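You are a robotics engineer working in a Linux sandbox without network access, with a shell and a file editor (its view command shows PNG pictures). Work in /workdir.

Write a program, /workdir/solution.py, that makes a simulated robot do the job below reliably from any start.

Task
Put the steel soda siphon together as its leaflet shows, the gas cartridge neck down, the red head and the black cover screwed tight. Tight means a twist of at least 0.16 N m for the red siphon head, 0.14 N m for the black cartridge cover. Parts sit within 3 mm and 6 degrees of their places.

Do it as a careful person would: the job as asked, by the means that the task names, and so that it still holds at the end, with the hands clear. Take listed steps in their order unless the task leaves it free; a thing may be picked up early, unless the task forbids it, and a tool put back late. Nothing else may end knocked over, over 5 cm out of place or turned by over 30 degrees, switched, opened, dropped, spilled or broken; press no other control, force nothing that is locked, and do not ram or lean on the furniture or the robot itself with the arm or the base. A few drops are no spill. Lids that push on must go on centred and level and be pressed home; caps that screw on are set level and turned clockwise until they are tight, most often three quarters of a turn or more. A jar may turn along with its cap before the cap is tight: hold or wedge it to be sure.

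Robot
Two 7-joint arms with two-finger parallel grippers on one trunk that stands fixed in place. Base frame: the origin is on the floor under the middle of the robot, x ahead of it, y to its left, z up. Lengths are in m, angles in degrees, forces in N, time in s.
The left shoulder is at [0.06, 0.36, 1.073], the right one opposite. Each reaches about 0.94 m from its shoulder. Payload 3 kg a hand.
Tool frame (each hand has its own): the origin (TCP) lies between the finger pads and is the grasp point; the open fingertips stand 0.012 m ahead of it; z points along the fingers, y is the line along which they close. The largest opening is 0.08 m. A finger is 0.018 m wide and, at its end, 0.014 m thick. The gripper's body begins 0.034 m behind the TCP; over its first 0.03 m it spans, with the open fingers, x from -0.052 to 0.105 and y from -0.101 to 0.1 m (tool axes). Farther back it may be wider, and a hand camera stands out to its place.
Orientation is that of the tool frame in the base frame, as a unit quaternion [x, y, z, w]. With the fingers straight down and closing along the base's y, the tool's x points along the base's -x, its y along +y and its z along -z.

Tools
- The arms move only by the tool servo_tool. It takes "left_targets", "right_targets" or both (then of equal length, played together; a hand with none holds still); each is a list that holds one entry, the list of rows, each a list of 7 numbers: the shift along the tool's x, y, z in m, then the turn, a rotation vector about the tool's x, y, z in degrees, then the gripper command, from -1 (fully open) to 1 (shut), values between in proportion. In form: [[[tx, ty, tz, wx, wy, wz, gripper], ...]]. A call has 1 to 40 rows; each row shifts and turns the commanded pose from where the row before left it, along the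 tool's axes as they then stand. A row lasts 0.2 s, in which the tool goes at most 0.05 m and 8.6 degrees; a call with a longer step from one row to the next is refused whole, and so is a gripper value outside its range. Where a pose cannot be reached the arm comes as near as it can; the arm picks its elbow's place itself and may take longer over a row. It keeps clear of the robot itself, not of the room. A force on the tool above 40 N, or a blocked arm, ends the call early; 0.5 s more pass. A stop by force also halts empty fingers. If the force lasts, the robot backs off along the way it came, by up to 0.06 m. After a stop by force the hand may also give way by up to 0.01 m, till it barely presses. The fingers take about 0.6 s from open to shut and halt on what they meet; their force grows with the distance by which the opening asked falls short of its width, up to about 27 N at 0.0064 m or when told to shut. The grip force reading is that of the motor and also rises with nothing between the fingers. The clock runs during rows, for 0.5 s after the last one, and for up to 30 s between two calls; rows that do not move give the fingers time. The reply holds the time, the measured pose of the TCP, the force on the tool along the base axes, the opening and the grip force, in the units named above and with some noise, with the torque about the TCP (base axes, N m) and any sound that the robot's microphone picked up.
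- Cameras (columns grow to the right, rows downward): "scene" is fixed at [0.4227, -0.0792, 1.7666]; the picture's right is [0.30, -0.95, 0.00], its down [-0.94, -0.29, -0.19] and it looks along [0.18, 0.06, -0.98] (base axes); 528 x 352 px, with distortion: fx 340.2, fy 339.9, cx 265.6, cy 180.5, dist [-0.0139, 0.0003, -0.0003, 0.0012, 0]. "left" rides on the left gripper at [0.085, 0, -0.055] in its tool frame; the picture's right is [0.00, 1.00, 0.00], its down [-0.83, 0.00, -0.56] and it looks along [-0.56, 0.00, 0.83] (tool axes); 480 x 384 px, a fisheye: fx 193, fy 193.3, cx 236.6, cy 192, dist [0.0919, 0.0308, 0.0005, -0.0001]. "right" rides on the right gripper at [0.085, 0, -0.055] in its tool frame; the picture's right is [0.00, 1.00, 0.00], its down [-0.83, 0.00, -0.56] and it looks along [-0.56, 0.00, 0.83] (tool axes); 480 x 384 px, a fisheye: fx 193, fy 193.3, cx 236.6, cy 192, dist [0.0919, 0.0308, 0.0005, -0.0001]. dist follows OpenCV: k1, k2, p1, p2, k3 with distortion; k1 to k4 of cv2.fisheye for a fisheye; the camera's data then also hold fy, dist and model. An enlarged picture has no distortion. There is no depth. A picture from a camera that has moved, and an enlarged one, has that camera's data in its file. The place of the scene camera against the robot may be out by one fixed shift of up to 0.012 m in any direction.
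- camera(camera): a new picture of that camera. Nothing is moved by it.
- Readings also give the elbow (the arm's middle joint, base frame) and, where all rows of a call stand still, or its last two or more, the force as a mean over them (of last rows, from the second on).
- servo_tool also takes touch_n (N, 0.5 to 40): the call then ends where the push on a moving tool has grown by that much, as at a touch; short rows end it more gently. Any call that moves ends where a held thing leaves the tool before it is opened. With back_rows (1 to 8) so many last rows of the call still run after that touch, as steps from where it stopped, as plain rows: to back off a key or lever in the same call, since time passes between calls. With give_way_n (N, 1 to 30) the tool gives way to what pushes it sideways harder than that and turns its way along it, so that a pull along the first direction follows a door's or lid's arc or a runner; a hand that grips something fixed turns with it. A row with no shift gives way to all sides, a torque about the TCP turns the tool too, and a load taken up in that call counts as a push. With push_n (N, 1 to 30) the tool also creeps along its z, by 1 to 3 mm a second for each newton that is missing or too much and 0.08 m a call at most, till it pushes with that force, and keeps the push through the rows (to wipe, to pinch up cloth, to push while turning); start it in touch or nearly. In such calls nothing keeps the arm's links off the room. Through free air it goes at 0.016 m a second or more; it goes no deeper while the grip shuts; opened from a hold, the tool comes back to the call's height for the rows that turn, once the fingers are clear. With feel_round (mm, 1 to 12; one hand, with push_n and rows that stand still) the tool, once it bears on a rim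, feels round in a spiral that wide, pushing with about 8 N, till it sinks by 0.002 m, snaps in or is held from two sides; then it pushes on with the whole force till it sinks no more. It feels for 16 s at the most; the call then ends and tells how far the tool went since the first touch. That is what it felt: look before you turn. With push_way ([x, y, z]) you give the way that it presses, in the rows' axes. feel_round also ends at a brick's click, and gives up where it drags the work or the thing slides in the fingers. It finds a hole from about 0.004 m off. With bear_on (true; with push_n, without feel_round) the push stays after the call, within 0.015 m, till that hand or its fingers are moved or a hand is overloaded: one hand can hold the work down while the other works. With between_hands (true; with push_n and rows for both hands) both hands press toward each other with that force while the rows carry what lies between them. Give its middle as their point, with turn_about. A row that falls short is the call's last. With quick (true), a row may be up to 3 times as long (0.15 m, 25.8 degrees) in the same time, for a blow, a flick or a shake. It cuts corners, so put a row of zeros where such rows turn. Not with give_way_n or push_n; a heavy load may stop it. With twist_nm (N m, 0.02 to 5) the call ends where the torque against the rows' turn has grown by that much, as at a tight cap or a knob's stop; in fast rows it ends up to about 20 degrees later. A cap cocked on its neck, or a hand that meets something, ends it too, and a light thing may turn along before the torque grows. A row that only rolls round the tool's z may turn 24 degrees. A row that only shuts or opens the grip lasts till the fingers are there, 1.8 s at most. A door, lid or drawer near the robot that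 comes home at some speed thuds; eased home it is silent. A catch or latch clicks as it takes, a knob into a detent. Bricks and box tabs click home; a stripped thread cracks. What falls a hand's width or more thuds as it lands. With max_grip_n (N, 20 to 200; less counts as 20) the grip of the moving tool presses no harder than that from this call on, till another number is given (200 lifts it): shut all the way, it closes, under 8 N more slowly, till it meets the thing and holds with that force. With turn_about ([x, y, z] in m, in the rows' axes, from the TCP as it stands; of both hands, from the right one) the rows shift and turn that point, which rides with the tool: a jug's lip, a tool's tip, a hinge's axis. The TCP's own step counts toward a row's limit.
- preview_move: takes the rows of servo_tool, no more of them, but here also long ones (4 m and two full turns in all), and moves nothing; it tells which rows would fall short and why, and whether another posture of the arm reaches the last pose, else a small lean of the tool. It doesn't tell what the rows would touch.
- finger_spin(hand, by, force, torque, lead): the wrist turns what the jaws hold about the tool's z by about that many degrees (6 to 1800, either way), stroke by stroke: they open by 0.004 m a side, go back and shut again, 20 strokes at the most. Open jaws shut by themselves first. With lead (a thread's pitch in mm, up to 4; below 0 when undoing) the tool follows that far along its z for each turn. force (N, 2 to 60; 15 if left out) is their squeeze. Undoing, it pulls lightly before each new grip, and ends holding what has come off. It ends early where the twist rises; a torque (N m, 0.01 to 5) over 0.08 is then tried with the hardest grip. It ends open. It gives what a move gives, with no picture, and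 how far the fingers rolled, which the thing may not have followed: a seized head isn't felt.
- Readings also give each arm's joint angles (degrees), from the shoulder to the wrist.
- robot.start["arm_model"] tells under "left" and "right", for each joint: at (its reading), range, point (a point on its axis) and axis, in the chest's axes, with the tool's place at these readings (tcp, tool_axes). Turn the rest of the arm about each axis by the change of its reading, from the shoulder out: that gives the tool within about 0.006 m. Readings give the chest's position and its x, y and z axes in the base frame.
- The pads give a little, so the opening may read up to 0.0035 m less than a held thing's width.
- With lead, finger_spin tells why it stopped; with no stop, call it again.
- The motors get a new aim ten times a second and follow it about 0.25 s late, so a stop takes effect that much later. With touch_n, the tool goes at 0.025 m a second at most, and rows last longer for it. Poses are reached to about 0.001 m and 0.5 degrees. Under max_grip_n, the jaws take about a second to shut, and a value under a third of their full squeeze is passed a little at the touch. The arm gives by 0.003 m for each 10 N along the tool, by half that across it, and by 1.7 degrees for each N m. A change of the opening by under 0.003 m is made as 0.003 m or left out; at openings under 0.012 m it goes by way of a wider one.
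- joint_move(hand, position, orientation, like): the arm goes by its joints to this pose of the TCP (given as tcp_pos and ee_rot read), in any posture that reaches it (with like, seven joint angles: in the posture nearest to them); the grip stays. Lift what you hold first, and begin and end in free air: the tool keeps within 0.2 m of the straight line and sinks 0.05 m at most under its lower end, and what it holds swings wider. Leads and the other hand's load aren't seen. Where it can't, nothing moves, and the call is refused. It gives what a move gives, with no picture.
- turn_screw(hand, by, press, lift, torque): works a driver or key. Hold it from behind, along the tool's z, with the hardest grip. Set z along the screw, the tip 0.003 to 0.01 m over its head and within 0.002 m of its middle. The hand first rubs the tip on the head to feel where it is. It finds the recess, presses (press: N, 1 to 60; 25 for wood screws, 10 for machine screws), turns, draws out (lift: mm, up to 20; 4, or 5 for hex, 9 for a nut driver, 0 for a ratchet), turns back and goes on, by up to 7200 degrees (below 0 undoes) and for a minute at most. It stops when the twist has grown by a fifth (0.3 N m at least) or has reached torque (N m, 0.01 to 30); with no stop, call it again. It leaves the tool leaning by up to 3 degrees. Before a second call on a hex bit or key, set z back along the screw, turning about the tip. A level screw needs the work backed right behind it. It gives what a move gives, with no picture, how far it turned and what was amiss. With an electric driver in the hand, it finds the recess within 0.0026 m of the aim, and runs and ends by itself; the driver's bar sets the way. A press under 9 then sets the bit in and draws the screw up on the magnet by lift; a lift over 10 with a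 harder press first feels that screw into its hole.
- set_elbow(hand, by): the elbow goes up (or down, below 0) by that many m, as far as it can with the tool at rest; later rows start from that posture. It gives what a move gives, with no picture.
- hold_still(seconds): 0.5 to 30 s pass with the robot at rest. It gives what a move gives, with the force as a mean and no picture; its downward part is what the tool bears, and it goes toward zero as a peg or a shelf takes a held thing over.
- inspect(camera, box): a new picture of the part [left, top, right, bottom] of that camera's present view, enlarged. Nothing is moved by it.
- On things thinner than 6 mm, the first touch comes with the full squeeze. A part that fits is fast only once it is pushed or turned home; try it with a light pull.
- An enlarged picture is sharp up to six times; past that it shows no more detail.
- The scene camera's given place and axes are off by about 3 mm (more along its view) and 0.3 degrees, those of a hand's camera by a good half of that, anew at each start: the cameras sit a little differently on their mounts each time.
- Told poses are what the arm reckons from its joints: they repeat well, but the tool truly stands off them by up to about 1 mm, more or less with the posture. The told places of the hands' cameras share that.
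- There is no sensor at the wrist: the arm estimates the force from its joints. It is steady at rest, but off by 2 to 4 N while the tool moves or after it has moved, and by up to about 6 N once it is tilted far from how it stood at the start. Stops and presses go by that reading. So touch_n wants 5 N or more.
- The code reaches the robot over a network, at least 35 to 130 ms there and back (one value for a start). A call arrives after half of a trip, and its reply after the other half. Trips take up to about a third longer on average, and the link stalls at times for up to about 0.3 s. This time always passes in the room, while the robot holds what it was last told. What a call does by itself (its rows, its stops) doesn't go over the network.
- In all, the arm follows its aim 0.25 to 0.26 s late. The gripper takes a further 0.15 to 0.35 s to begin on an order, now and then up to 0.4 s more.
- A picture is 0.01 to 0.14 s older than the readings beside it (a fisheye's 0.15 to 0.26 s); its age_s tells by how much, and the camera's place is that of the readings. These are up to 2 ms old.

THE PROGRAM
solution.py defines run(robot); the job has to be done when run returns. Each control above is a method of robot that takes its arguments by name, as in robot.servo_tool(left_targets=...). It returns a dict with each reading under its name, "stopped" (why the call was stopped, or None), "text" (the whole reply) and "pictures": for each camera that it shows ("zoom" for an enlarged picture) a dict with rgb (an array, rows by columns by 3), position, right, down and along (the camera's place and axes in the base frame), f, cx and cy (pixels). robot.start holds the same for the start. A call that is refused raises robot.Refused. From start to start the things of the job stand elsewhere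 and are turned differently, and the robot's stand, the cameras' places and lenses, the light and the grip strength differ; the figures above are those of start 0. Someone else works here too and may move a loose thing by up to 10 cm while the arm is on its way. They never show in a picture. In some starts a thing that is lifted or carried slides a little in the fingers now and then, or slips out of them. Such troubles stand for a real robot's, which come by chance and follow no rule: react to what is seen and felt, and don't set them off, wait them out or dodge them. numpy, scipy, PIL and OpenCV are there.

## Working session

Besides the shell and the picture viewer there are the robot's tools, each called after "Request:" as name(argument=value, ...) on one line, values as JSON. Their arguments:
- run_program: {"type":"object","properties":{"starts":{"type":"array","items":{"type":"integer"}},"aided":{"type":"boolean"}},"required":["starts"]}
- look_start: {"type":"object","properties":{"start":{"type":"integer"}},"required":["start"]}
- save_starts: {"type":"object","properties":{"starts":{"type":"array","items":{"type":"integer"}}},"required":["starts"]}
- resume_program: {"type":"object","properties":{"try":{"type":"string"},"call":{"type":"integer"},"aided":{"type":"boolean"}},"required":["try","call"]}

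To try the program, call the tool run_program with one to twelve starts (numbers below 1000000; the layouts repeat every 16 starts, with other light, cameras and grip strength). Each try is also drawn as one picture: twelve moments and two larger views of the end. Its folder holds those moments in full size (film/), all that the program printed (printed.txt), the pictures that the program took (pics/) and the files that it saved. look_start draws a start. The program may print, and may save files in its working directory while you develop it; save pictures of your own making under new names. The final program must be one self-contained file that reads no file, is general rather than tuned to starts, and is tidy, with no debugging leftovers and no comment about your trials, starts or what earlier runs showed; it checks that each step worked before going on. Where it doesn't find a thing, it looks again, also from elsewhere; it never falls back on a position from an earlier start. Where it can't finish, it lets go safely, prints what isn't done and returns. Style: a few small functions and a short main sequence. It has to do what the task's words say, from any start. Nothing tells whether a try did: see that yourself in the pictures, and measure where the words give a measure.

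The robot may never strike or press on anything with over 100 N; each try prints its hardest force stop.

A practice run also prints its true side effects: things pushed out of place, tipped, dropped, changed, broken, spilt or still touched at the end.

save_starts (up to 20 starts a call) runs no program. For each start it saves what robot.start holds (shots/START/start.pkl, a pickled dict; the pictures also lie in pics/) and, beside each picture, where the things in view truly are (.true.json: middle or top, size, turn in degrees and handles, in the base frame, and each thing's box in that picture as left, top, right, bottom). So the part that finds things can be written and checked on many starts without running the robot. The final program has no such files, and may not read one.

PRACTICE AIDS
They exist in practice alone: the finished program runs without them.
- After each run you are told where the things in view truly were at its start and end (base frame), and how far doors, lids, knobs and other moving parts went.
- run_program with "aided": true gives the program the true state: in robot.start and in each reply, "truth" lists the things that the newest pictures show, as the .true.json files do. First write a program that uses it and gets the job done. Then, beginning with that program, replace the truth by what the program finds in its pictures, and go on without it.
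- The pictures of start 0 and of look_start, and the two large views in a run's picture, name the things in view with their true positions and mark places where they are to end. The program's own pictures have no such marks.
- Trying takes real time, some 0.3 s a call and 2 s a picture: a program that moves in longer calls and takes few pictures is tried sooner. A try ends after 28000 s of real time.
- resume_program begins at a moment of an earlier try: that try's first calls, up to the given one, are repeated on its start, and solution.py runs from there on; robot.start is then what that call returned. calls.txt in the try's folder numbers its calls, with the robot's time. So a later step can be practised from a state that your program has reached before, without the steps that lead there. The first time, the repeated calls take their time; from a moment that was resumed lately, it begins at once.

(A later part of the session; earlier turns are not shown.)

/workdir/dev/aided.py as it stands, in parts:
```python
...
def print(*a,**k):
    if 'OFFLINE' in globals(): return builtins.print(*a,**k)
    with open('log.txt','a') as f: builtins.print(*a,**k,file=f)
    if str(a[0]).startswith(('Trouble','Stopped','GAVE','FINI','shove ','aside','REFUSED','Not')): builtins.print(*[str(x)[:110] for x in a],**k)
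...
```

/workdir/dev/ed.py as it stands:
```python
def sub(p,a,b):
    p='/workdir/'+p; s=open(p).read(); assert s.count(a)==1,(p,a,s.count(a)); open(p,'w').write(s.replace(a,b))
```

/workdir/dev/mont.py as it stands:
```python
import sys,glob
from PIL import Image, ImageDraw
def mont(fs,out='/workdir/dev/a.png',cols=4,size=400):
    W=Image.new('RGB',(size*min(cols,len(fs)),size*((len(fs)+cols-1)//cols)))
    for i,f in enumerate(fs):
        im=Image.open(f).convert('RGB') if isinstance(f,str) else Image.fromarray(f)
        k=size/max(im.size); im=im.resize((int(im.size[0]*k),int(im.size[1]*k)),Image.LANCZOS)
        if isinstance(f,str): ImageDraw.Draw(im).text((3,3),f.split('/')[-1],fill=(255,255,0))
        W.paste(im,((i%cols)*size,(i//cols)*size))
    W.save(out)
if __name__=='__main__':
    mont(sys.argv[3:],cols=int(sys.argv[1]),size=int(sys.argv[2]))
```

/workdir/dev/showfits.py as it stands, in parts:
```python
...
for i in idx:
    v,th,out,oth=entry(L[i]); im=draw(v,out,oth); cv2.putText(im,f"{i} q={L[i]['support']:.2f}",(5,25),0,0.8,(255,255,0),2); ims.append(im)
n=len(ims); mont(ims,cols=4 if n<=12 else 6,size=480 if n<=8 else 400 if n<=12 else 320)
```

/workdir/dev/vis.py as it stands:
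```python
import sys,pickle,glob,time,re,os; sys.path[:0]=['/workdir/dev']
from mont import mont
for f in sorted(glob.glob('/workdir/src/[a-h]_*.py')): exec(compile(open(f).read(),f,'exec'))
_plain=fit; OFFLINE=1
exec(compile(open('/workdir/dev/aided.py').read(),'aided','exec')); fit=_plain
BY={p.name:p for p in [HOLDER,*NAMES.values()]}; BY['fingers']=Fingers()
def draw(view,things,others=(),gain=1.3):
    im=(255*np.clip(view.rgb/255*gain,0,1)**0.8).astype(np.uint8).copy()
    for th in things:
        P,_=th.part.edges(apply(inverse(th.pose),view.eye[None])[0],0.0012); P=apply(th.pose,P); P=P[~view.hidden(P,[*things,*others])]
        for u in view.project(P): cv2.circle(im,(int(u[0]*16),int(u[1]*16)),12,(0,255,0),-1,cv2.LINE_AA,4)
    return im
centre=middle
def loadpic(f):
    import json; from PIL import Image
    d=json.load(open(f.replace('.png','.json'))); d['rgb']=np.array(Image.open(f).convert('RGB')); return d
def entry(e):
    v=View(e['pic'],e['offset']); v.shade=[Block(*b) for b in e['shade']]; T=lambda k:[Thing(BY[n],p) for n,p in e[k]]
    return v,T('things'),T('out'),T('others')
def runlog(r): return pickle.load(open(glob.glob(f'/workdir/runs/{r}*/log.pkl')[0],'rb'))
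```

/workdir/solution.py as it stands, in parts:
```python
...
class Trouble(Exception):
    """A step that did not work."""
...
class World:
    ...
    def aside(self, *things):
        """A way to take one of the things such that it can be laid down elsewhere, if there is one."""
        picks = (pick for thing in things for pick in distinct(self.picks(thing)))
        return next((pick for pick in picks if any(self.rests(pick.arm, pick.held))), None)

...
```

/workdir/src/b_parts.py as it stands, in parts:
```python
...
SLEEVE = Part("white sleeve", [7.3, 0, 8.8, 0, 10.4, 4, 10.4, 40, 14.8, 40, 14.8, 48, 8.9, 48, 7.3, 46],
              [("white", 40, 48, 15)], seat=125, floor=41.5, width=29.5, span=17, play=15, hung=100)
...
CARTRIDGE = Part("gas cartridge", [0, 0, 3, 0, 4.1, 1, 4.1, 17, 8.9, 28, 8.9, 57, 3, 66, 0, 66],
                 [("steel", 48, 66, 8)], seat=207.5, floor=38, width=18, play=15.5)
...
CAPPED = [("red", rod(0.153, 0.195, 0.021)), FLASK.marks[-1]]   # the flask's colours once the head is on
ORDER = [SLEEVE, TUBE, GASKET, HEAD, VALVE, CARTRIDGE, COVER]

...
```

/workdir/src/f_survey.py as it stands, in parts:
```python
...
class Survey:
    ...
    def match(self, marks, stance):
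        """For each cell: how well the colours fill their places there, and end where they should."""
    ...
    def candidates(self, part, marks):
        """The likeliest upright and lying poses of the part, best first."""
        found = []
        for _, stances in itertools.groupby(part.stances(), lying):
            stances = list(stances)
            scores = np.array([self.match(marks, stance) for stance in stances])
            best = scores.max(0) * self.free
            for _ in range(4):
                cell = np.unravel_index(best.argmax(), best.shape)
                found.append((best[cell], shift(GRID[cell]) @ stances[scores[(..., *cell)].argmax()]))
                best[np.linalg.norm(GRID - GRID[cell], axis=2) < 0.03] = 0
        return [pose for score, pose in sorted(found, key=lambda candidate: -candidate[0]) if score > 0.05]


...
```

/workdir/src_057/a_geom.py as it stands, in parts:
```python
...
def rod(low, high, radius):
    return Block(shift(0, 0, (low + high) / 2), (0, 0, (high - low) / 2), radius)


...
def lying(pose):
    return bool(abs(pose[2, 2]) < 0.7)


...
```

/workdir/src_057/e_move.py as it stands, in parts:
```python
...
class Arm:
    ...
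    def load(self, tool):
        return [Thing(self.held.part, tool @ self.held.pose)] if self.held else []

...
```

```bash
cd /workdir/dev; python3 t61.py "gas cartridge" "[('steel',22,66,8)]" "[('steel',12,64,6)]" "[('steel',0,66,7)]" "[('steel',20,64,5)]" | grep -v "| 0 |"
```

```text
045_start62 | 5 | 90 | #0    9mm  -1 MISS | #1   13mm  -1 MISS | #0    2mm  -1 MISS | #0    2mm  -1 MISS | #1   13mm  -1 MISS
045_start62 | 6 | 90 | #1    6mm   2 | #0    5mm   4 | #0    5mm   4 | #0    3mm   4 | #1   13mm   2
045_start62 | 7 | 90 | #1   11mm  22 | #0    6mm   4 | #0    2mm   4 | #0    2mm   4 | #0   13mm   4
045_start62 | 8 | 90 | #1    9mm   8 | #1   13mm   4 | #0    2mm   4 | #0    2mm   4 | #1   13mm   2
045_start62 | 9 | 90 | #0    4mm  -1 MISS | #0    5mm  -1 MISS | #0    3mm  -1 MISS | #0    2mm  -1 MISS | #1   13mm  -1 MISS
045_start62 | 10 | 90 | #1    9mm   8 | #0    5mm   4 | #0    5mm   4 | #0    3mm   4 | #0    5mm   4
045_start62 | 11 | 90 | #1    9mm   4 | #1   13mm   4 | #0    5mm   4 | #0    2mm   4 | #0   13mm   4
045_start64 | 4 | 90 | #0    7mm  10 | #0    9mm   2 | #0    7mm   4 | #0    3mm   2 | #0   12mm   4
045_start64 | 5 | 90 | #0    9mm   2 | #0    6mm   4 | #0    6mm   4 | #0    3mm   2 | #0    3mm   4
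045_start64 | 6 | 90 | #0    7mm  10 | #0    7mm   2 | #0    3mm   4 | #0    0mm   2 | #1   15mm   2
045_start64 | 7 | 78 | #2   25mm  -1 MISS | #2  152mm  -1 MISS | #2   84mm  -1 MISS | #4  131mm  -1 MISS | #3   93mm  -1 MISS
045_start64 | 8 | 78 | #3  146mm  -1 MISS | #4  104mm  -1 MISS | #3   93mm  -1 MISS | #5   93mm  -1 MISS | #3   93mm  -1 MISS
045_start64 | 9 | 78 | #0  148mm  -1 MISS | #3   76mm  -1 MISS | #4  140mm  -1 MISS | #0  249mm  -1 MISS | #3   93mm  -1 MISS
045_start64 | 10 | 78 | #1  146mm  -1 MISS | #2   76mm  -1 MISS | #2   81mm  -1 MISS | #4   78mm  -1 MISS | #2   90mm  -1 MISS
045_start64 | 11 | 78 | #2   25mm  -1 MISS | #1  240mm  -1 MISS | #3   84mm  -1 MISS | #4  131mm  -1 MISS | #3  149mm  -1 MISS
045_start64 | 12 | 78 | #1  148mm  -1 MISS | #3  248mm  -1 MISS | #4   87mm  -1 MISS | #2  248mm  -1 MISS | #4   93mm  -1 MISS
045_start64 | 13 | 78 | #2  148mm  -1 MISS | #1   76mm  -1 MISS | #3   84mm  -1 MISS | #5  134mm  -1 MISS | #2   93mm  -1 MISS
053_start94 | 4 | 90 | #1    6mm  10 | #0    3mm   2 | #0   10mm   2 | #0   10mm   2 | #1   14mm   2
053_start94 | 5 | 90 | #0    8mm  -1 MISS | #1   13mm  -1 MISS | #0    1mm  -1 MISS | #0    1mm  -1 MISS | #0    6mm  -1 MISS
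053_start94 | 6 | 90 | #1    9mm  20 | #0    6mm   2 | #0    2mm   2 | #0    1mm   2 | #0    2mm   2
053_start94 | 7 | 90 | #0    5mm   1 | #0    4mm   7 | #0   16mm   5 | #1    1mm   1 | #0    1mm   1
```

```bash
cd /workdir; cat > /tmp/e5.py <<'E'
import sys; sys.path.insert(0,'/workdir/dev')
from ed import sub
B='src/b_parts.py'; F='src/f_survey.py'
sub(B,'''ORDER = [SLEEVE''','''SIDEWAYS = {SLEEVE: [("white", rod(0, 0.048, 0.01))], CARTRIDGE: [("steel", rod(0, 0.066, 0.007))]}   # those when lying
ORDER = [SLEEVE''')
sub(F,'''        for _, stances in itertools.groupby(part.stances(), lying):
            stances = list(stances)
            scores = np.array([self.match(marks, stance) for stance in stances])
''','''        for fallen, stances in itertools.groupby(part.stances(), lying):
            stances = list(stances)
            scores = np.array([self.match(SIDEWAYS.get(part, marks) if fallen else marks, stance) for stance in stances])
''')
E
python3 /tmp/e5.py; grep -v "^  find [frw]\|find [gb][alr][sac]\|getaway" runs/061_start123/log.txt | sed -n '/OWN DROP blue/,/done gasket/p' | cut -c1-140
```

```text
OWN DROP blue riser tube [ 0.78 -0.06  1.01]
   TRUE flask [0.765, -0.096, 0.822] yaw -86.0 tilt 0; r tube [0.835, -0.083, 0.75] yaw 177.0 tilt 85;
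Trouble: own drop r tube
  find blue riser tube True [ 0.83 -0.15] 0.74
SURVEY errors  flask 1/0  tube 6/89 asket 3/0 valve 2/0 ridge 1/0  head 3/0 cover 2/0 holder 1
@survey3 call 262
  shoves flask now 28.5 best [34.35] 42
  shoves flask now 28.5 best [34.29] 42
  shoves tube holder now 14.0 best [13.79] 69
shove tube holder left -15 [-0.01  0.    0.01] [-0.02  0.    0.01] 0.52
  gap 0.0437 21.9
  shoves flask now 28.2 best [35.63] 42
  shoves tube holder now 12.5 best [13.53] 69
  shoves flask now 32.6 best [31.81] 42
shove flask right 0 [-0.03  0.02  0.01] [-0.06  0.04  0.01] 0.71
  siphon 0.6 [-1.14 -0.35  0.01]
  gap 0.0304 21.6
aside blue riser tube right 105 0.007 5.92
  close 0.69 [-1.03 -2.99  0.  ]
  gap 0.006 21.7
  load [0.61 0.58 0.57 0.58 0.45 0.61 0.3 ] 0.2 [1.13 0.05 0.55]
  put down [ 0.64 -0.18  0.75] [0.31 0.95 0.09] 11.52
fetch blue riser tube left lean -90 9.61
  close 0.19 [-1.89  4.14  0.  ]
Trouble: the blue riser tube is not where it was
  find blue riser tube True [ 0.61 -0.25] 0.74
SURVEY errors  flask 1/0  tube 2/60 asket 1/0 valve 1/0 ridge 2/0  head 3/0 cover 2/0 holder 0
@survey4 call 377
fetch blue riser tube left lean -90 8.58
  close 0.77 [ 1.68 -0.29  0.  ]
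  gap 0.0209 22.1
Trouble: the fingers did not close on the blue riser tube
  find blue riser tube True [ 0.61 -0.25] 0.59
SURVEY errors  flask 2/0  tube 2/60 asket 1/0 valve 1/0 ridge 1/0  head 3/0 cover 1/0 holder 3
@survey5 call 450
fetch blue riser tube right lean -90 9.08
  close 0.79 [ 0.92 -1.36  0.  ]
  gap 0.0212 22.2
Trouble: the fingers did not close on the blue riser tube
  find blue riser tube True [ 0.61 -0.25] 0.72
SURVEY errors  flask 1/0  tube 1/81 asket 1/0 valve 1/0 ridge 1/0  head 3/1 cover 1/0 holder 3
@survey6 call 520
fetch blue riser tube right lean -90 9.17
  close 0.81 [-0.39 -0.51  0.  ]
  gap 0.0117 21.8
  load [0.55 0.57 0.58 0.2  0.56 0.2  0.55] 0.4 [-2.61 -0.41 -0.79]
  vantage [ 0.   -0.04  0.   40.  ] 1.39
  siphon 0.49 [-1.38  0.19 -0.9 ]
  load [0.6  0.59 0.62 0.61 0.62 0.25 0.6 ] 0.3 [-0.32  0.33  0.02]
  set at -0.9 [0.33 0.02] False
@set blue riser tube call 557
  top 0.81 [ 0.27 -0.48 -0.67] 0.4 
  press 15 -0.1 [-3.3, 1.9, 15.0]
   TRUE flask [0.705, -0.056, 0.822] yaw -87.0 tilt 0; r tube [0.706, -0.056, 0.858] yaw 63.0 tilt 0;
@done blue riser tube call 575
  shoves flask now 25.4 best [19.41] 150
shove flask right 15 [ 0.03 -0.02  0.01] [ 0.06 -0.04  0.01] 1.64
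  siphon 0.5 [-0.22 -0.31  0.24]
  gap 0.0308 22.2
  shoves flask now 18.2 best [19.8] 138
  shoves tube holder now 12.5 best [5.95] 108
shove tube holder left 15 [-0.02 -0.02  0.01] [-0.04 -0.04  0.01] 0.53
  gap 0.0437 22.2
fetch gasket left lean -30 5.45
  close 0.73 [ 0.13 -0.23  0.  ]
  gap 0.0228 22.4
  load [0.53 0.53 0.52 0.52 0.52 0.25 0.32] 0.1 [ 0.09  0.01 -0.23]
  vantage [-0.04  0.    0.   20.  ] 0.71
SOUND 625 heard: thud
OWN DROP gasket [ 0.72 -0.1   0.97]
   TRUE flask [0.766, -0.095, 0.822] yaw -87.0 tilt 0; gasket [0.632, -0.124, 0.744] yaw -172.0 tilt 180;
Trouble: own drop gasket
SURVEY errors  flask 2/0 asket 0/90 valve 1/0 ridge 1/0  head 4/0 cover 1/0 holder 1
@survey7 call 678
  shoves flask now 17.4 best [20.61] 98
fetch gasket right lean -30 6.6
  close 0.81 [-0.15  0.23  0.  ]
Trouble: the fingers met something on the way
SURVEY errors  flask 1/0 asket 1/90 valve 1/0 ridge 1/0  head 3/0 cover 1/0 holder 2
@survey8 call 745
  shoves flask now 17.7 best [20.77] 98
fetch gasket right lean -30 7.38
  close 0.81 [0.44 0.09 0.  ]
  gap 0.0228 21.8
  load [0.37 0.35 0.36 0.51 0.36 0.23 0.38] 4.5 [ 3.23  0.17 -2.44]
  vantage [ 0.   -0.04  0.    0.  ] 0.8
  siphon 0.49 [-0.79 -0.28 -0.22]
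  load [0.5  0.48 0.38 0.3  0.48 0.28 0.21] 0.1 [-0.02 -0.02  0.02]
  set at 12.2 [0.64 0.74] True
@set gasket call 772
  top 0.9 [ 0.21 -1.18 -3.66] 1.2 
  press 15 0.9 [-1.4, 1.4, 11.5]
  press 28 0.1 [-5.9, -1.7, 28.3]
shove tube holder left -60 [0.03 0.02 0.01] [0.06 0.04 0.01] 0.69
  gap 0.0439 21.8
   TRUE flask [0.766, -0.095, 0.822] yaw -87.0 tilt 0; gasket [0.766, -0.096, 0.92] yaw -160.0 tilt 180;
@done gasket call 799
```

```bash
cd /workdir; cat > dev/drop.sh <<'E'
#!/bin/bash
cd /workdir; cat src/[a-h]_*.py dev/aided.py dev/m9.py | sed 's/for attempt in range(15)/for attempt in range(8)/; s/str(a\[0\]).startswith((.Trouble.,/str(a[0]).startswith((/; s/.shove .,.aside.,//' > solution.py
E
cat > dev/dr.sh <<'E'
#!/bin/bash
cd /workdir; for d in runs/$1*; do echo == $d; grep -A1 "OWN DROP" $d/log.txt | grep -v "^--" | sed 's/TRUE flask.*tilt [0-9]*; \(.\)/\1/; s/OWN DROP //; s/ yaw [-0-9.]*//' | paste - - | sed 's/[ \t][ \t]*/ /g' | cut -c1-100; grep "^Trouble" $d/log.txt | sed 's/stopped.*held thing.*/SLIP/' | cut -c10-70 | uniq -c | sed 's/^ *1 //; s/^ *//' | tr '\n' ';'; echo; done
E
chmod +x dev/drop.sh dev/dr.sh; dev/drop.sh; rm -rf src_061; cp -r src src_061
```

```text
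(no output)
```

Request:
run_program(starts=[120,124,125,126], aided=true)

```text
start 120: the program ran to its end; ended at 2195 s after 1701 calls; force stops 0; side effects: ss head on the floor; ss cartridge on the floor; ss valve was dropped, not set down; ss head was dropped, not set down; picture: runs/062_start120/film.png
truly, at the start (base frame, m): steel siphon flask middle [0.814, -0.147, 0.822], turned -171.0 degrees; white level sleeve middle [0.728, 0.085, 0.864], turned -125.0 degrees; blue riser tube middle [0.774, 0.054, 0.824], turned -125.0 degrees; siphon gasket middle [0.56, -0.157, 0.744], turned 108.0 degrees; brass gas valve middle [0.666, -0.045, 0.756], turned -84.0 degrees; gas cartridge middle [0.582, 0.065, 0.773], turned -132.0 degrees; red siphon head middle [0.602, -0.066, 0.76], turned -91.0 degrees; black cartridge cover middle [0.638, -0.226, 0.756], turned -92.0 degrees; empanada middle [0.647, 0.225, 0.759], turned -86.0 degrees; empanada middle [0.73, 0.225, 0.759], turned -93.0 degrees; baking tray middle [0.725, 0.225, 0.745], turned -90.0 degrees; tube holder middle [0.751, 0.069, 0.81], turned -125.0 degrees; empanada middle [0.813, 0.225, 0.759], turned -88.0 degrees; empanada box inner wall middle [0.725, 0.343, 0.741], turned to 0.0 degrees (shut 90.0, open 0.0); empanada box wall top middle [0.725, 0.368, 0.741], turned to -0.0 degrees (shut 90.0, open 0.0); empanada box left front ear middle [0.596, 0.392, 0.741], turned to -0.0 degrees (shut 90.0, open 0.0)
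truly, at the end (base frame, m): steel siphon flask middle [0.714, -0.028, 0.822], turned -165.0 degrees; white level sleeve middle [0.714, -0.029, 0.889], turned -94.0 degrees; blue riser tube middle [0.714, -0.03, 0.858], turned -140.0 degrees; siphon gasket middle [0.714, -0.029, 0.92], turned 139.0 degrees; brass gas valve middle [0.661, -0.162, 0.756], turned -89.0 degrees; red siphon head middle [-0.015, -0.578, 0.02], turned 88.0 degrees; black cartridge cover middle [0.594, -0.185, 0.756], turned -8.0 degrees; empanada box left front ear middle [0.596, 0.392, 0.741], turned to -0.0 degrees (shut 90.0, open 0.0); empanada box left side middle [0.596, 0.493, 0.741], turned to 0.0 degrees (shut 90.0, open 0.0)
truly, parts that move: empanada box inner wall turns from 90 (shut) to 0 (open) degrees: 0 at the start, 0 to 0 on the way, 0 at the end; empanada box wall top turns from 90 (shut) to 0 (open) degrees: -0 at the start, -0 to -0 on the way, -0 at the end; empanada box left front ear turns from 90 (shut) to 0 (open) degrees: -0 at the start, -0 to -0 on the way, -0 at the end; empanada box front wall turns from 90 (shut) to 0 (open) degrees: -0 at the start, -0 to -0 on the way, -0 at the end; empanada box left side turns from 90 (shut) to 0 (open) degrees: 0 at the start, 0 to 0 on the way, 0 at the end; empanada box left back ear turns from 90 (shut) to 0 (open) degrees: 0 at the start, 0 to 0 on the way, 0 at the end; empanada box right front ear turns from 90 (shut) to 0 (open) degrees: -0 at the start, -0 to -0 on the way, -0 at the end
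Stopped the siphon is not where it was
FINISHED 4

start 124: the program ran to its end; ended at 1919 s after 1477 calls; force stops 0; side effects: none; picture: runs/062_start124/film.png
truly, at the start (base frame, m): steel siphon flask middle [0.743, 0.061, 0.822], turned -160.0 degrees; white level sleeve middle [0.788, 0.173, 0.864], turned -83.0 degrees; blue riser tube middle [0.843, 0.179, 0.824], turned -83.0 degrees; siphon gasket middle [0.867, -0.095, 0.744], turned 17.0 degrees; brass gas valve middle [0.769, -0.033, 0.756], turned 107.0 degrees; gas cartridge middle [0.561, -0.068, 0.773], turned 39.0 degrees; red siphon head middle [0.603, 0.242, 0.76], turned 98.0 degrees; black cartridge cover middle [0.643, 0.117, 0.756], turned 102.0 degrees; cartridge holder middle [0.705, -0.065, 0.753], turned -90.0 degrees; empanada middle [0.647, 0.375, 0.759], turned -86.0 degrees
truly, at the end (base frame, m): steel siphon flask middle [0.695, 0.019, 0.822], turned 161.0 degrees; brass gas valve middle [0.695, 0.019, 0.951], turned 107.0 degrees; gas cartridge middle [0.695, 0.018, 0.98], turned 47.0 degrees; red siphon head middle [0.697, 0.018, 0.925], turned 138.0 degrees; black cartridge cover middle [0.791, 0.3, 0.763], turned -138.0 degrees; empanada box left front ear middle [0.596, 0.542, 0.741], turned to -0.0 degrees (shut 90.0, open 0.0); empanada middle [0.646, 0.376, 0.759], turned -87.0 degrees
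truly, parts that move: empanada box inner wall turns from 90 (shut) to 0 (open) degrees: 0 at the start, 0 to 0 on the way, 0 at the end; empanada box wall top turns from 90 (shut) to 0 (open) degrees: -0 at the start, -0 to -0 on the way, -0 at the end; empanada box front wall turns from 90 (shut) to 0 (open) degrees: -0 at the start, -0 to -0 on the way, -0 at the end; empanada box left front ear turns from 90 (shut) to 0 (open) degrees: -0 at the start, -0 to -0 on the way, -0 at the end; empanada box right front ear turns from 90 (shut) to 0 (open) degrees: -0 at the start, -0 to -0 on the way, -0 at the end
Stopped the fingers did not close on the black cover
FINISHED 1

start 125: the program ran to its end; ended at 1214 s after 972 calls; force stops 0; side effects: none; picture: runs/062_start125/film.png
truly, at the start (base frame, m): steel siphon flask middle [0.716, -0.044, 0.822], turned 89.0 degrees; white level sleeve middle [0.762, 0.111, 0.864], turned -95.0 degrees; blue riser tube middle [0.818, 0.106, 0.824], turned -95.0 degrees; siphon gasket middle [0.62, 0.113, 0.744], turned 41.0 degrees; brass gas valve middle [0.623, -0.009, 0.756], turned -142.0 degrees; gas cartridge middle [0.532, 0.006, 0.773], turned 73.0 degrees; red siphon head middle [0.832, -0.005, 0.76], turned -108.0 degrees; black cartridge cover middle [0.792, -0.161, 0.756], turned 168.0 degrees; empanada middle [0.647, 0.275, 0.759], turned -86.0 degrees; empanada middle [0.73, 0.275, 0.759], turned -93.0 degrees; baking tray middle [0.725, 0.275, 0.745], turned -90.0 degrees; cartridge holder middle [0.705, -0.165, 0.753], turned -90.0 degrees; tube holder middle [0.79, 0.109, 0.81], turned -95.0 degrees; empanada box left front ear middle [0.596, 0.442, 0.741], turned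 to -0.0 degrees (shut 90.0, open 0.0); empanada middle [0.813, 0.275, 0.759], turned -88.0 degrees; empanada box inner wall middle [0.725, 0.393, 0.741], turned to 0.0 degrees (shut 90.0, open 0.0)
truly, at the end (base frame, m): steel siphon flask middle [0.64, 0.157, 0.822], turned 90.0 degrees; white level sleeve middle [0.64, 0.157, 0.889], turned -87.0 degrees; blue riser tube middle [0.64, 0.157, 0.858], turned -68.0 degrees; siphon gasket middle [0.671, -0.193, 0.75], turned -117.0 degrees; brass gas valve middle [0.623, -0.009, 0.756], turned -142.0 degrees; gas cartridge middle [0.532, 0.006, 0.773], turned 73.0 degrees; red siphon head middle [0.832, -0.005, 0.76], turned -108.0 degrees; black cartridge cover middle [0.792, -0.161, 0.756], turned 168.0 degrees; empanada box left front ear middle [0.596, 0.442, 0.741], turned to -0.0 degrees (shut 90.0, open 0.0); empanada box left side middle [0.596, 0.543, 0.741], turned to 0.0 degrees (shut 90.0, open 0.0)
truly, parts that move: empanada box left front ear turns from 90 (shut) to 0 (open) degrees: -0 at the start, -0 to -0 on the way, -0 at the end; empanada box inner wall turns from 90 (shut) to 0 (open) degrees: 0 at the start, 0 to 0 on the way, 0 at the end; empanada box wall top turns from 90 (shut) to 0 (open) degrees: -0 at the start, -0 to -0 on the way, -0 at the end; empanada box left side turns from 90 (shut) to 0 (open) degrees: 0 at the start, 0 to 0 on the way, 0 at the end; empanada box front wall turns from 90 (shut) to 0 (open) degrees: -0 at the start, -0 to -0 on the way, -0 at the end
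Stopped the fingers did not close on the gasket
FINISHED 5

start 126: the program ran to its end; ended at 1699 s after 1165 calls; force stops 0; side effects: ss valve was dropped, not set down; ss head was dropped, not set down; picture: runs/062_start126/film.png
truly, at the start (base frame, m): steel siphon flask middle [0.682, -0.035, 0.822], turned -97.0 degrees; white level sleeve middle [0.692, 0.083, 0.864], turned -80.0 degrees; blue riser tube middle [0.748, 0.093, 0.824], turned -80.0 degrees; siphon gasket middle [0.568, -0.15, 0.744], turned -159.0 degrees; brass gas valve middle [0.725, -0.212, 0.756], turned 66.0 degrees; gas cartridge middle [0.67, 0.179, 0.773], turned 8.0 degrees; red siphon head middle [0.524, 0.1, 0.76], turned -17.0 degrees; black cartridge cover middle [0.761, -0.135, 0.756], turned -132.0 degrees; empanada middle [0.597, 0.275, 0.759], turned -86.0 degrees; cartridge holder middle [0.655, -0.165, 0.753], turned -90.0 degrees; empanada middle [0.68, 0.275, 0.759], turned -93.0 degrees; baking tray middle [0.675, 0.275, 0.745], turned -90.0 degrees; empanada middle [0.763, 0.275, 0.759], turned -88.0 degrees; empanada box inner wall middle [0.675, 0.393, 0.741], turned to 0.0 degrees (shut 90.0, open 0.0); tube holder middle [0.72, 0.088, 0.81], turned -80.0 degrees; empanada box wall top middle [0.675, 0.418, 0.741], turned to -0.0 degrees (shut 90.0, open 0.0)
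truly, at the end (base frame, m): steel siphon flask middle [0.615, 0.152, 0.822], turned 148.0 degrees; brass gas valve middle [0.615, 0.153, 0.951], turned -102.0 degrees; gas cartridge middle [0.615, 0.153, 0.98], turned -6.0 degrees; red siphon head middle [0.616, 0.155, 0.925], turned -98.0 degrees; black cartridge cover middle [0.615, 0.152, 0.984], turned 54.0 degrees; empanada box left front ear middle [0.546, 0.442, 0.741], turned to -0.0 degrees (shut 90.0, open 0.0); empanada box left side middle [0.546, 0.543, 0.741], turned to 0.0 degrees (shut 90.0, open 0.0)
truly, parts that move: empanada box inner wall turns from 90 (shut) to 0 (open) degrees: 0 at the start, 0 to 0 on the way, 0 at the end; empanada box wall top turns from 90 (shut) to 0 (open) degrees: -0 at the start, -0 to -0 on the way, -0 at the end; empanada box front wall turns from 90 (shut) to 0 (open) degrees: -0 at the start, -0 to -0 on the way, -0 at the end; empanada box left front ear turns from 90 (shut) to 0 (open) degrees: -0 at the start, -0 to -0 on the way, -0 at the end; empanada box left side turns from 90 (shut) to 0 (open) degrees: 0 at the start, 0 to 0 on the way, 0 at the end; empanada box right front ear turns from 90 (shut) to 0 (open) degrees: -0 at the start, -0 to -0 on the way, -0 at the end
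FINISHED 0
```

```bash
cd /workdir; dev/dr.sh 062; grep -h "find black\|find gasket" runs/062_start124/log.txt | tail -8;  grep -h "find gasket" runs/062_start125/log.txt | tail -12
```

```text
== runs/062_start120
white sleeve [ 0.71 -0.08 0.97] sleeve [0.731, -0.004, 0.752] tilt 84;
brass valve [ 0.66 -0.16 0.97] valve [0.661, -0.162, 0.756] tilt 0;
gasket [ 0.71 -0.03 0.94] gasket [0.713, -0.028, 0.929] tilt 1;
red head [ 0.69 -0.01 1.04] d head [-0.015, -0.578, 0.02] tilt 90;
own drop sleeve;no way to take the white sleeve;own drop  valve;the blue riser tube is not where it was;own drop gasket;no way to take the gasket;the gasket is not where it was;no way to take the gasket;2 the gasket is not where it was;own drop d head;the siphon is not where it was;the flask is not to be seen;3 the siphon is not where it was;the flask is not to be seen;the siphon is not where it was;
== runs/062_start124
white sleeve [0.74 0.06 0.89] sleeve [0.744, 0.061, 0.889] tilt 0;
blue riser tube [0.77 0.09 1.02] r tube [0.818, 0.129, 0.754] tilt 89;
red head [0.63 0.24 0.83] d head [0.628, 0.233, 0.76] tilt 90;
brass valve [0.76 0.06 1.01] valve [0.755, 0.06, 0.951] tilt 0;
gas cartridge [0.73 0.03 1.03] tridge [0.605, -0.073, 0.749] tilt 90;
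black cover [0.7 0.22 1.09] cover [0.791, 0.3, 0.763] tilt 104;
own drop sleeve;own drop r tube;the blue riser tube is not where it was;the blue riser tube does not sit in the hand as it should;own drop d head;own drop  valve;own drop tridge;own drop  cover;the siphon is not where it was;no way to take the black cover;the black cover is not where it was;2 the siphon is not where it was;2 the fingers did not close on the black cover;
== runs/062_start125
white sleeve [ 0.65 -0.14 0.97] sleeve [0.647, -0.14, 0.764] tilt 0;
blue riser tube [0.79 0.04 1.02] r tube [0.725, 0.009, 0.75] tilt 85;
gasket [ 0.62 -0.17 0.97] gasket [0.671, -0.193, 0.75] tilt 154;
own drop sleeve;own drop r tube;own drop gasket;3 the gasket is not where it was;the gasket is not on the siphon;the gasket is not where it was;the gasket is not on the siphon;the fingers did not close on the gasket;
== runs/062_start126
white sleeve [ 0.72 -0.02 0.97] sleeve [0.722, -0.015, 0.889] tilt 0;
blue riser tube [0.75 0.09 1.02] r tube [0.747, 0.093, 0.824] tilt 0;
gasket [ 0.65 -0.01 0.97] gasket [0.647, -0.013, 0.744] tilt 0;
red head [0.61 0.05 1.04] d head [0.526, -0.147, 0.76] tilt 90;
brass valve [ 0.72 -0.05 1. ] valve [0.633, -0.231, 0.749] tilt 91;
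gas cartridge [0.74 0.06 1.03] tridge [0.771, -0.076, 0.749] tilt 91;
black cover [ 0.71 -0.06 1.06] cover [0.751, -0.023, 0.756] tilt 89;
own drop sleeve;own drop r tube;own drop gasket;own drop d head;own drop  valve;own drop tridge;the gas cartridge is not where it was;the fingers did not close on the gas cartridge;own drop  cover;
  find black cover True [0.8  0.34] 0.45
  find black cover True [ 0.97 -0.19] 0.3
  find black cover True [ 0.94 -0.2 ] 0.35
  find black cover True [ 1.01 -0.22] 0.29
  find black cover False [0.77 0.31] 0.27
  find black cover False [ 0.79 -0.18] 0.27
  find black cover False [ 0.61 -0.2 ] 0.15
  find black cover False [ 0.73 -0.2 ] 0.28
  find gasket True [0.54 0.  ] 0.21
  find gasket False [ 0.68 -0.28] 0.18
  find gasket False [ 1.09 -0.31] 0.24
  find gasket False [ 0.96 -0.29] 0.18
  find gasket True [ 0.68 -0.19] 0.32
  find gasket False [ 0.67 -0.19] 0.4
  find gasket True [ 0.97 -0.3 ] 0.28
  find gasket True [ 1.  -0.3] 0.25
  find gasket False [ 0.5 -0.2] 0.16
  find gasket True [ 0.51 -0.22] 0.33
  find gasket False [ 1.02 -0.31] 0.32
  find gasket False [ 0.98 -0.29] 0.27
```

```bash
cd /workdir; grep -v "^  find\|getaway\|^@\|^  load\|^  gap\|^  vantage\|^  press\|^  top" runs/062_start120/log.txt | cut -c1-130 | sed -n 6,95p
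```

```text
  siphon 0.77 [ 1.03  0.38 -0.09]
fetch white sleeve right lean -30 1.9
  close 0.87 [1.05 1.22 0.  ]
SOUND 93 heard: thud
OWN DROP white sleeve [ 0.71 -0.08  0.97]
   TRUE flask [0.753, -0.127, 0.822] yaw -165.0 tilt 0; sleeve [0.731, -0.004, 0.752] yaw -93.0 tilt 84;
Trouble: own drop sleeve
SURVEY errors  flask 1/0 leeve 3/86  tube 1/0 asket 1/0 valve 4/0 ridge 2/0  head 4/0 cover 4/0 holder 4
  shoves flask now 18.9 best [20.13] 271
  shoves tube holder now 12.3 best [13.23] 57
  shoves flask now 32.4 best [32.12] 271
shove flask right 0 [-0.02  0.01  0.01] [-0.04  0.02  0.01] 0.1
  siphon 0.78 [-1.18  0.71 -0.03]
  shoves flask now 29.4 best [20.] 275
shove flask right -15 [ 0.02 -0.01  0.01] [ 0.04 -0.02  0.01] 0.12
  siphon 0.75 [-1.14 -0.41 -0.07]
  shoves flask now 19.9 best [20.92] 275
  shoves tube holder now 12.3 best [13.24] 57
  shoves flask now 32.3 best [32.11] 275
shove flask right 0 [-0.02  0.01  0.01] [-0.04  0.02  0.01] 0.09
  siphon 0.77 [-1.41 -1.01  0.06]
  shoves flask now 29.2 best [20.13] 280
shove flask right 0 [ 0.02 -0.01  0.01] [ 0.04 -0.02  0.01] 0.12
  siphon 0.74 [-0.36  1.91 -0.35]
  shoves flask now 19.2 best [20.18] 275
  shoves tube holder now 12.3 best [13.09] 57
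  shoves flask now 32.3 best [32.11] 275
shove flask right 15 [-0.02  0.01  0.01] [-0.04  0.02  0.01] 0.13
  siphon 0.76 [-0.52  0.17 -0.01]
  shoves flask now 29.4 best [20.37] 275
shove flask right 0 [ 0.02 -0.01  0.01] [ 0.04 -0.02  0.01] 0.15
  siphon 0.76 [-0.55  0.27 -0.22]
  shoves flask now 19.0 best [20.52] 270
  shoves tube holder now 12.3 best [13.24] 57
  shoves flask now 32.4 best [32.11] 270
shove flask right 0 [-0.02  0.01  0.01] [-0.04  0.02  0.01] 0.09
  siphon 0.77 [-0.44  0.12 -0.08]
Trouble: no way to take the white sleeve
SURVEY errors  flask 1/0 leeve 1/86  tube 1/0 asket 0/0 valve 4/0 ridge 1/0  head 3/0 cover 4/0 holder 4
  shoves flask now 32.4 best [23.58] 245
shove flask right 0 [0.02 0.01 0.01] [0.04 0.02 0.01] 0.09
  siphon 0.74 [-1.14  0.39 -0.11]
  shoves flask now 23.5 best [24.63] 249
  shoves tube holder now 12.3 best [14.14] 48
  shoves flask now 31.5 best [32.02] 249
  shoves tube holder now 30.3 best [32.14] 48
aside brass valve right 0 0.018 4.25
  close 0.82 [-1.63  3.32  0.  ]
  put down [ 0.57 -0.27  0.76] [0. 0. 1.] 2.67
SOUND 327 heard: thud
OWN DROP brass valve [ 0.66 -0.16  0.97]
   TRUE flask [0.753, -0.088, 0.822] yaw -165.0 tilt 0;  valve [0.661, -0.162, 0.756] yaw -89.0 tilt 0;
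Trouble: own drop  valve
SURVEY errors  flask 1/0 leeve 1/86  tube 1/0 asket 0/0 valve 5/0 ridge 3/0  head 3/1 cover 5/0 holder 1
  shoves flask now 22.7 best [21.88] 272
shove flask left 15 [ 0.   -0.02  0.01] [ 0.   -0.02  0.01] 0.26
  siphon 0.69 [-0.38 -1.53 -0.04]
  shoves flask now 30.2 best [23.34] 272
shove flask right 0 [0.01 0.   0.01] [0.02 0.   0.01] 0.13
  siphon 0.75 [-0.95  0.21  0.05]
  shoves flask now 22.7 best [22.98] 270
  shoves tube holder now 12.3 best [11.15] 51
shove tube holder left 0 [-0.05  0.01  0.01] [-0.1   0.02  0.01] 0.57
aside white sleeve right -72 0.048 6.85
  close 0.86 [-5.93 -3.06  0.  ]
  put down [ 0.58 -0.27  0.75] [-0.31 -0.94  0.12] 6.37
fetch white sleeve right lean -75 3.55
  close 0.78 [ 0.3  -0.25  0.  ]
  siphon 0.71 [-1.54 -0.31 -0.34]
  set at 0.0 [-0.42 -0.19] True
   TRUE flask [0.773, -0.109, 0.822] yaw -165.0 tilt 0; sleeve [0.773, -0.109, 0.889] yaw -95.0 tilt 0;
  shoves flask now 10.0 best [8.11] 306
shove flask right 15 [-0.03  0.04  0.01] [-0.06  0.08  0.01] 0.64
  siphon 0.49 [-0.07 -0.68  0.5 ]
fetch blue riser tube left lean 15 1.08
  close 0.08 [ 2.25 -2.46  0.  ]
Trouble: the blue riser tube is not where it was
SURVEY errors  flask 4/0  tube 2/0 asket 1/0 valve 4/0 ridge 2/0  head 3/1 cover 4/90 holder 2
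fetch blue riser tube left lean 15 1.91
  close 0.84 [ 1.62 -0.39  0.  ]
  siphon 0.62 [ 1.6  -0.04 -0.48]
  set at -0.2 [0.28 0.32] True
shove tube holder right -30 [ 0.05 -0.01  0.05] [ 0.1  -0.02  0.05] 0.23
   TRUE flask [0.714, -0.028, 0.822] yaw -165.0 tilt 0; r tube [0.713, -0.028, 0.858] yaw -140.0 tilt 0;
fetch gasket left lean -45 5.64
  close 0.82 [-0.5  0.2  0. ]
  siphon 0.5 [-0.92 -0.56 -0.43]
OWN DROP gasket [ 0.71 -0.03  0.94]
   TRUE flask [0.714, -0.028, 0.822] yaw -165.0 tilt 0; gasket [0.713, -0.028, 0.929] yaw 138.0 tilt 1;
Trouble: own drop gasket
```

View /workdir/runs/062_start120/film.png

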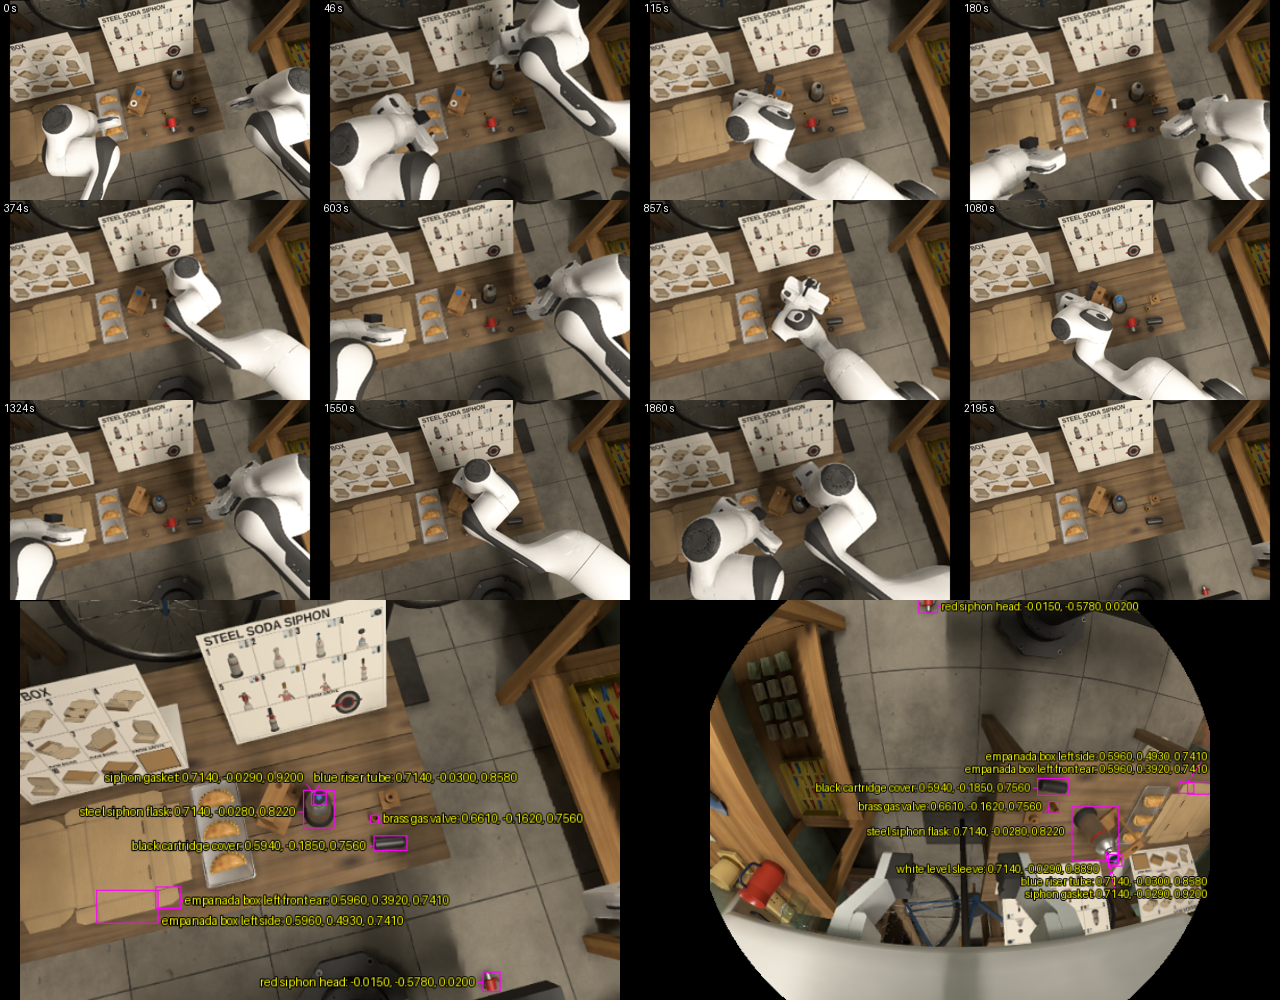

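```bash
cd /workdir; sed -n '/OWN DROP gasket/,/done gasket/p' runs/062_start120/log.txt | grep "gasket\|close" | cut -c1-110 | head -30; cat > /tmp/l.py <<'E'
import pickle,sys,numpy as np
L=pickle.load(open(f'/workdir/runs/{sys.argv[1]}/log.pkl','rb'))
print(' '.join(f"{i}:{e['support']:.2f}/{e['doubt'][0]}" for i,e in enumerate(L) if e['things'][-1][0]==sys.argv[2] and len(e['things'])==1 and np.linalg.norm(e['out'][0][1][:3,3]-eval(sys.argv[3]))<float(sys.argv[4])))
E
python3 /tmp/l.py 062_start125 gasket "(0.671,-0.193,0.75)" 0.03;  python3 /tmp/l.py 062_start124 "black cover" "(0.791,0.3,0.763)" 0.06
```

```text
OWN DROP gasket [ 0.71 -0.03  0.94]
   TRUE flask [0.714, -0.028, 0.822] yaw -165.0 tilt 0; gasket [0.713, -0.028, 0.929] yaw 138.0 tilt 1;
Trouble: own drop gasket
  find gasket True [ 0.57 -0.07] 0.33
  find gasket True [ 1.02 -0.35] 0.54
Trouble: no way to take the gasket
  find gasket True [ 0.97 -0.36] 0.33
  find gasket True [0.49 0.42] 0.7
fetch gasket left lean -90 6.27
  close 0.12 [-1.84 -2.19  0.  ]
Trouble: the gasket is not where it was
  find gasket True [ 0.9  -0.35] 0.17
  find gasket True [ 0.58 -0.34] 0.23
  find gasket True [ 0.97 -0.35] 0.56
Trouble: no way to take the gasket
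  find gasket True [ 0.57 -0.08] 0.15
  find gasket True [ 0.6  -0.15] 0.61
aside gasket right 90 0.0295 4.95
  close 0.44 [-0.19  2.45  0.  ]
Trouble: the gasket is not where it was
  find gasket True [ 0.57 -0.07] 0.38
  find gasket True [ 1.01 -0.34] 0.49
  find gasket True [ 0.6  -0.15] 0.66
aside gasket right 120 0.0295 5.43
  close 0.37 [-0.32  3.96  0.  ]
Trouble: the gasket is not where it was
  find gasket True [0.49 0.43] 0.23
  find gasket True [0.5  0.46] 0.2
  find gasket True [0.49 0.5 ] 0.16
  find gasket True [ 0.49 -0.25] 0.17
143:0.29/5 144:0.31/5 147:0.25/5 148:0.34/5 173:0.30/5 174:0.21/5 175:0.38/5 176:0.25/5 198:0.25/5 199:0.27/5 200:0.26/5 201:0.38/5 229:0.28/5 230:0.27/5 231:0.36/5 232:0.26/5 262:0.27/5 263:0.27/5 264:0.21/5 265:0.39/5 289:0.27/5 290:0.28/5 291:0.24/5 292:0.33/5 322:0.32/5 323:0.32/5 324:0.26/5 325:0.40/5
304:0.32/5 305:0.36/5 306:0.47/5 307:0.46/5 314:0.20/5 315:0.35/5 316:0.20/5 317:0.33/5 328:0.19/5 329:0.25/5 330:0.15/5 342:0.36/5 343:0.37/5 344:0.45/5 345:0.45/5 351:0.38/5 352:0.21/5 353:0.37/5 354:0.14/5 355:0.24/5 356:0.12/5 357:0.26/5 358:0.16/5 359:0.29/5 361:0.28/5 377:0.38/5 378:0.35/5 379:0.47/5 380:0.43/5 385:0.29/5 386:0.22/5 387:0.24/5 413:0.36/5 414:0.31/5 415:0.34/5 416:0.39/5 421:0.22/5 423:0.13/5 424:0.38/5 429:0.16/5 430:0.28/5 431:0.14/5 432:0.26/5 441:0.17/5 442:0.39/5 443:0.13/5 444:0.24/5 451:0.33/5 452:0.38/5 453:0.49/5 454:0.46/5 459:0.22/5 460:0.30/5 461:0.19/5 462:0.34/5 464:0.22/5 465:0.23/5 466:0.30/5 479:0.20/5 480:0.28/5 481:0.17/5 489:0.35/5 490:0.37/5 491:0.45/5 492:0.44/5 495:0.20/5 496:0.33/5 501:0.13/5 502:0.28/5 504:0.25/5 527:0.39/5 528:0.32/5 529:0.45/5 530:0.44/5 543:0.28/5 544:0.24/5 545:0.26/5
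```

```bash
cd /workdir/dev; python3 - <<'E'
from vis import *
ims=[]
for r,idx in (('062_start125',(147,148,175,201)),('062_start124',(304,306,344,379))):
    L=runlog(r)
    for i in idx:
        v,th,out,oth=entry(L[i]); im=draw(v,out,oth); cv2.putText(im,f"{i} q={L[i]['support']:.2f}",(5,25),0,0.8,(255,255,0),2); ims.append(im)
L=runlog('062_start120'); k=[i for i,e in enumerate(L) if e['things'][-1][0]=='gasket' and len(e['things'])==1 and e['doubt'][0]==5 and lying(e['out'][0][1]) and e['support']>0.5]
print([(i,[round(L[j]['support'],2) for j in (i-1,i,i+1)]) for i in k])
for i in k[:4]:
    v,th,out,oth=entry(L[i]); im=draw(v,out,oth); cv2.putText(im,f"{i} q={L[i]['support']:.2f}",(5,25),0,0.8,(255,255,0),2); ims.append(im)
mont(ims,cols=4,size=380)
E
```

```text
[(228, [np.float64(0.34), np.float64(0.54), np.float64(0.75)]), (247, [np.float64(0.33), np.float64(0.7), 0.0]), (271, [np.float64(0.26), np.float64(0.56), np.float64(0.8)]), (290, [np.float64(0.15), np.float64(0.61), np.float64(0.32)]), (313, [np.float64(0.34), np.float64(0.66), np.float64(0.39)])]
```

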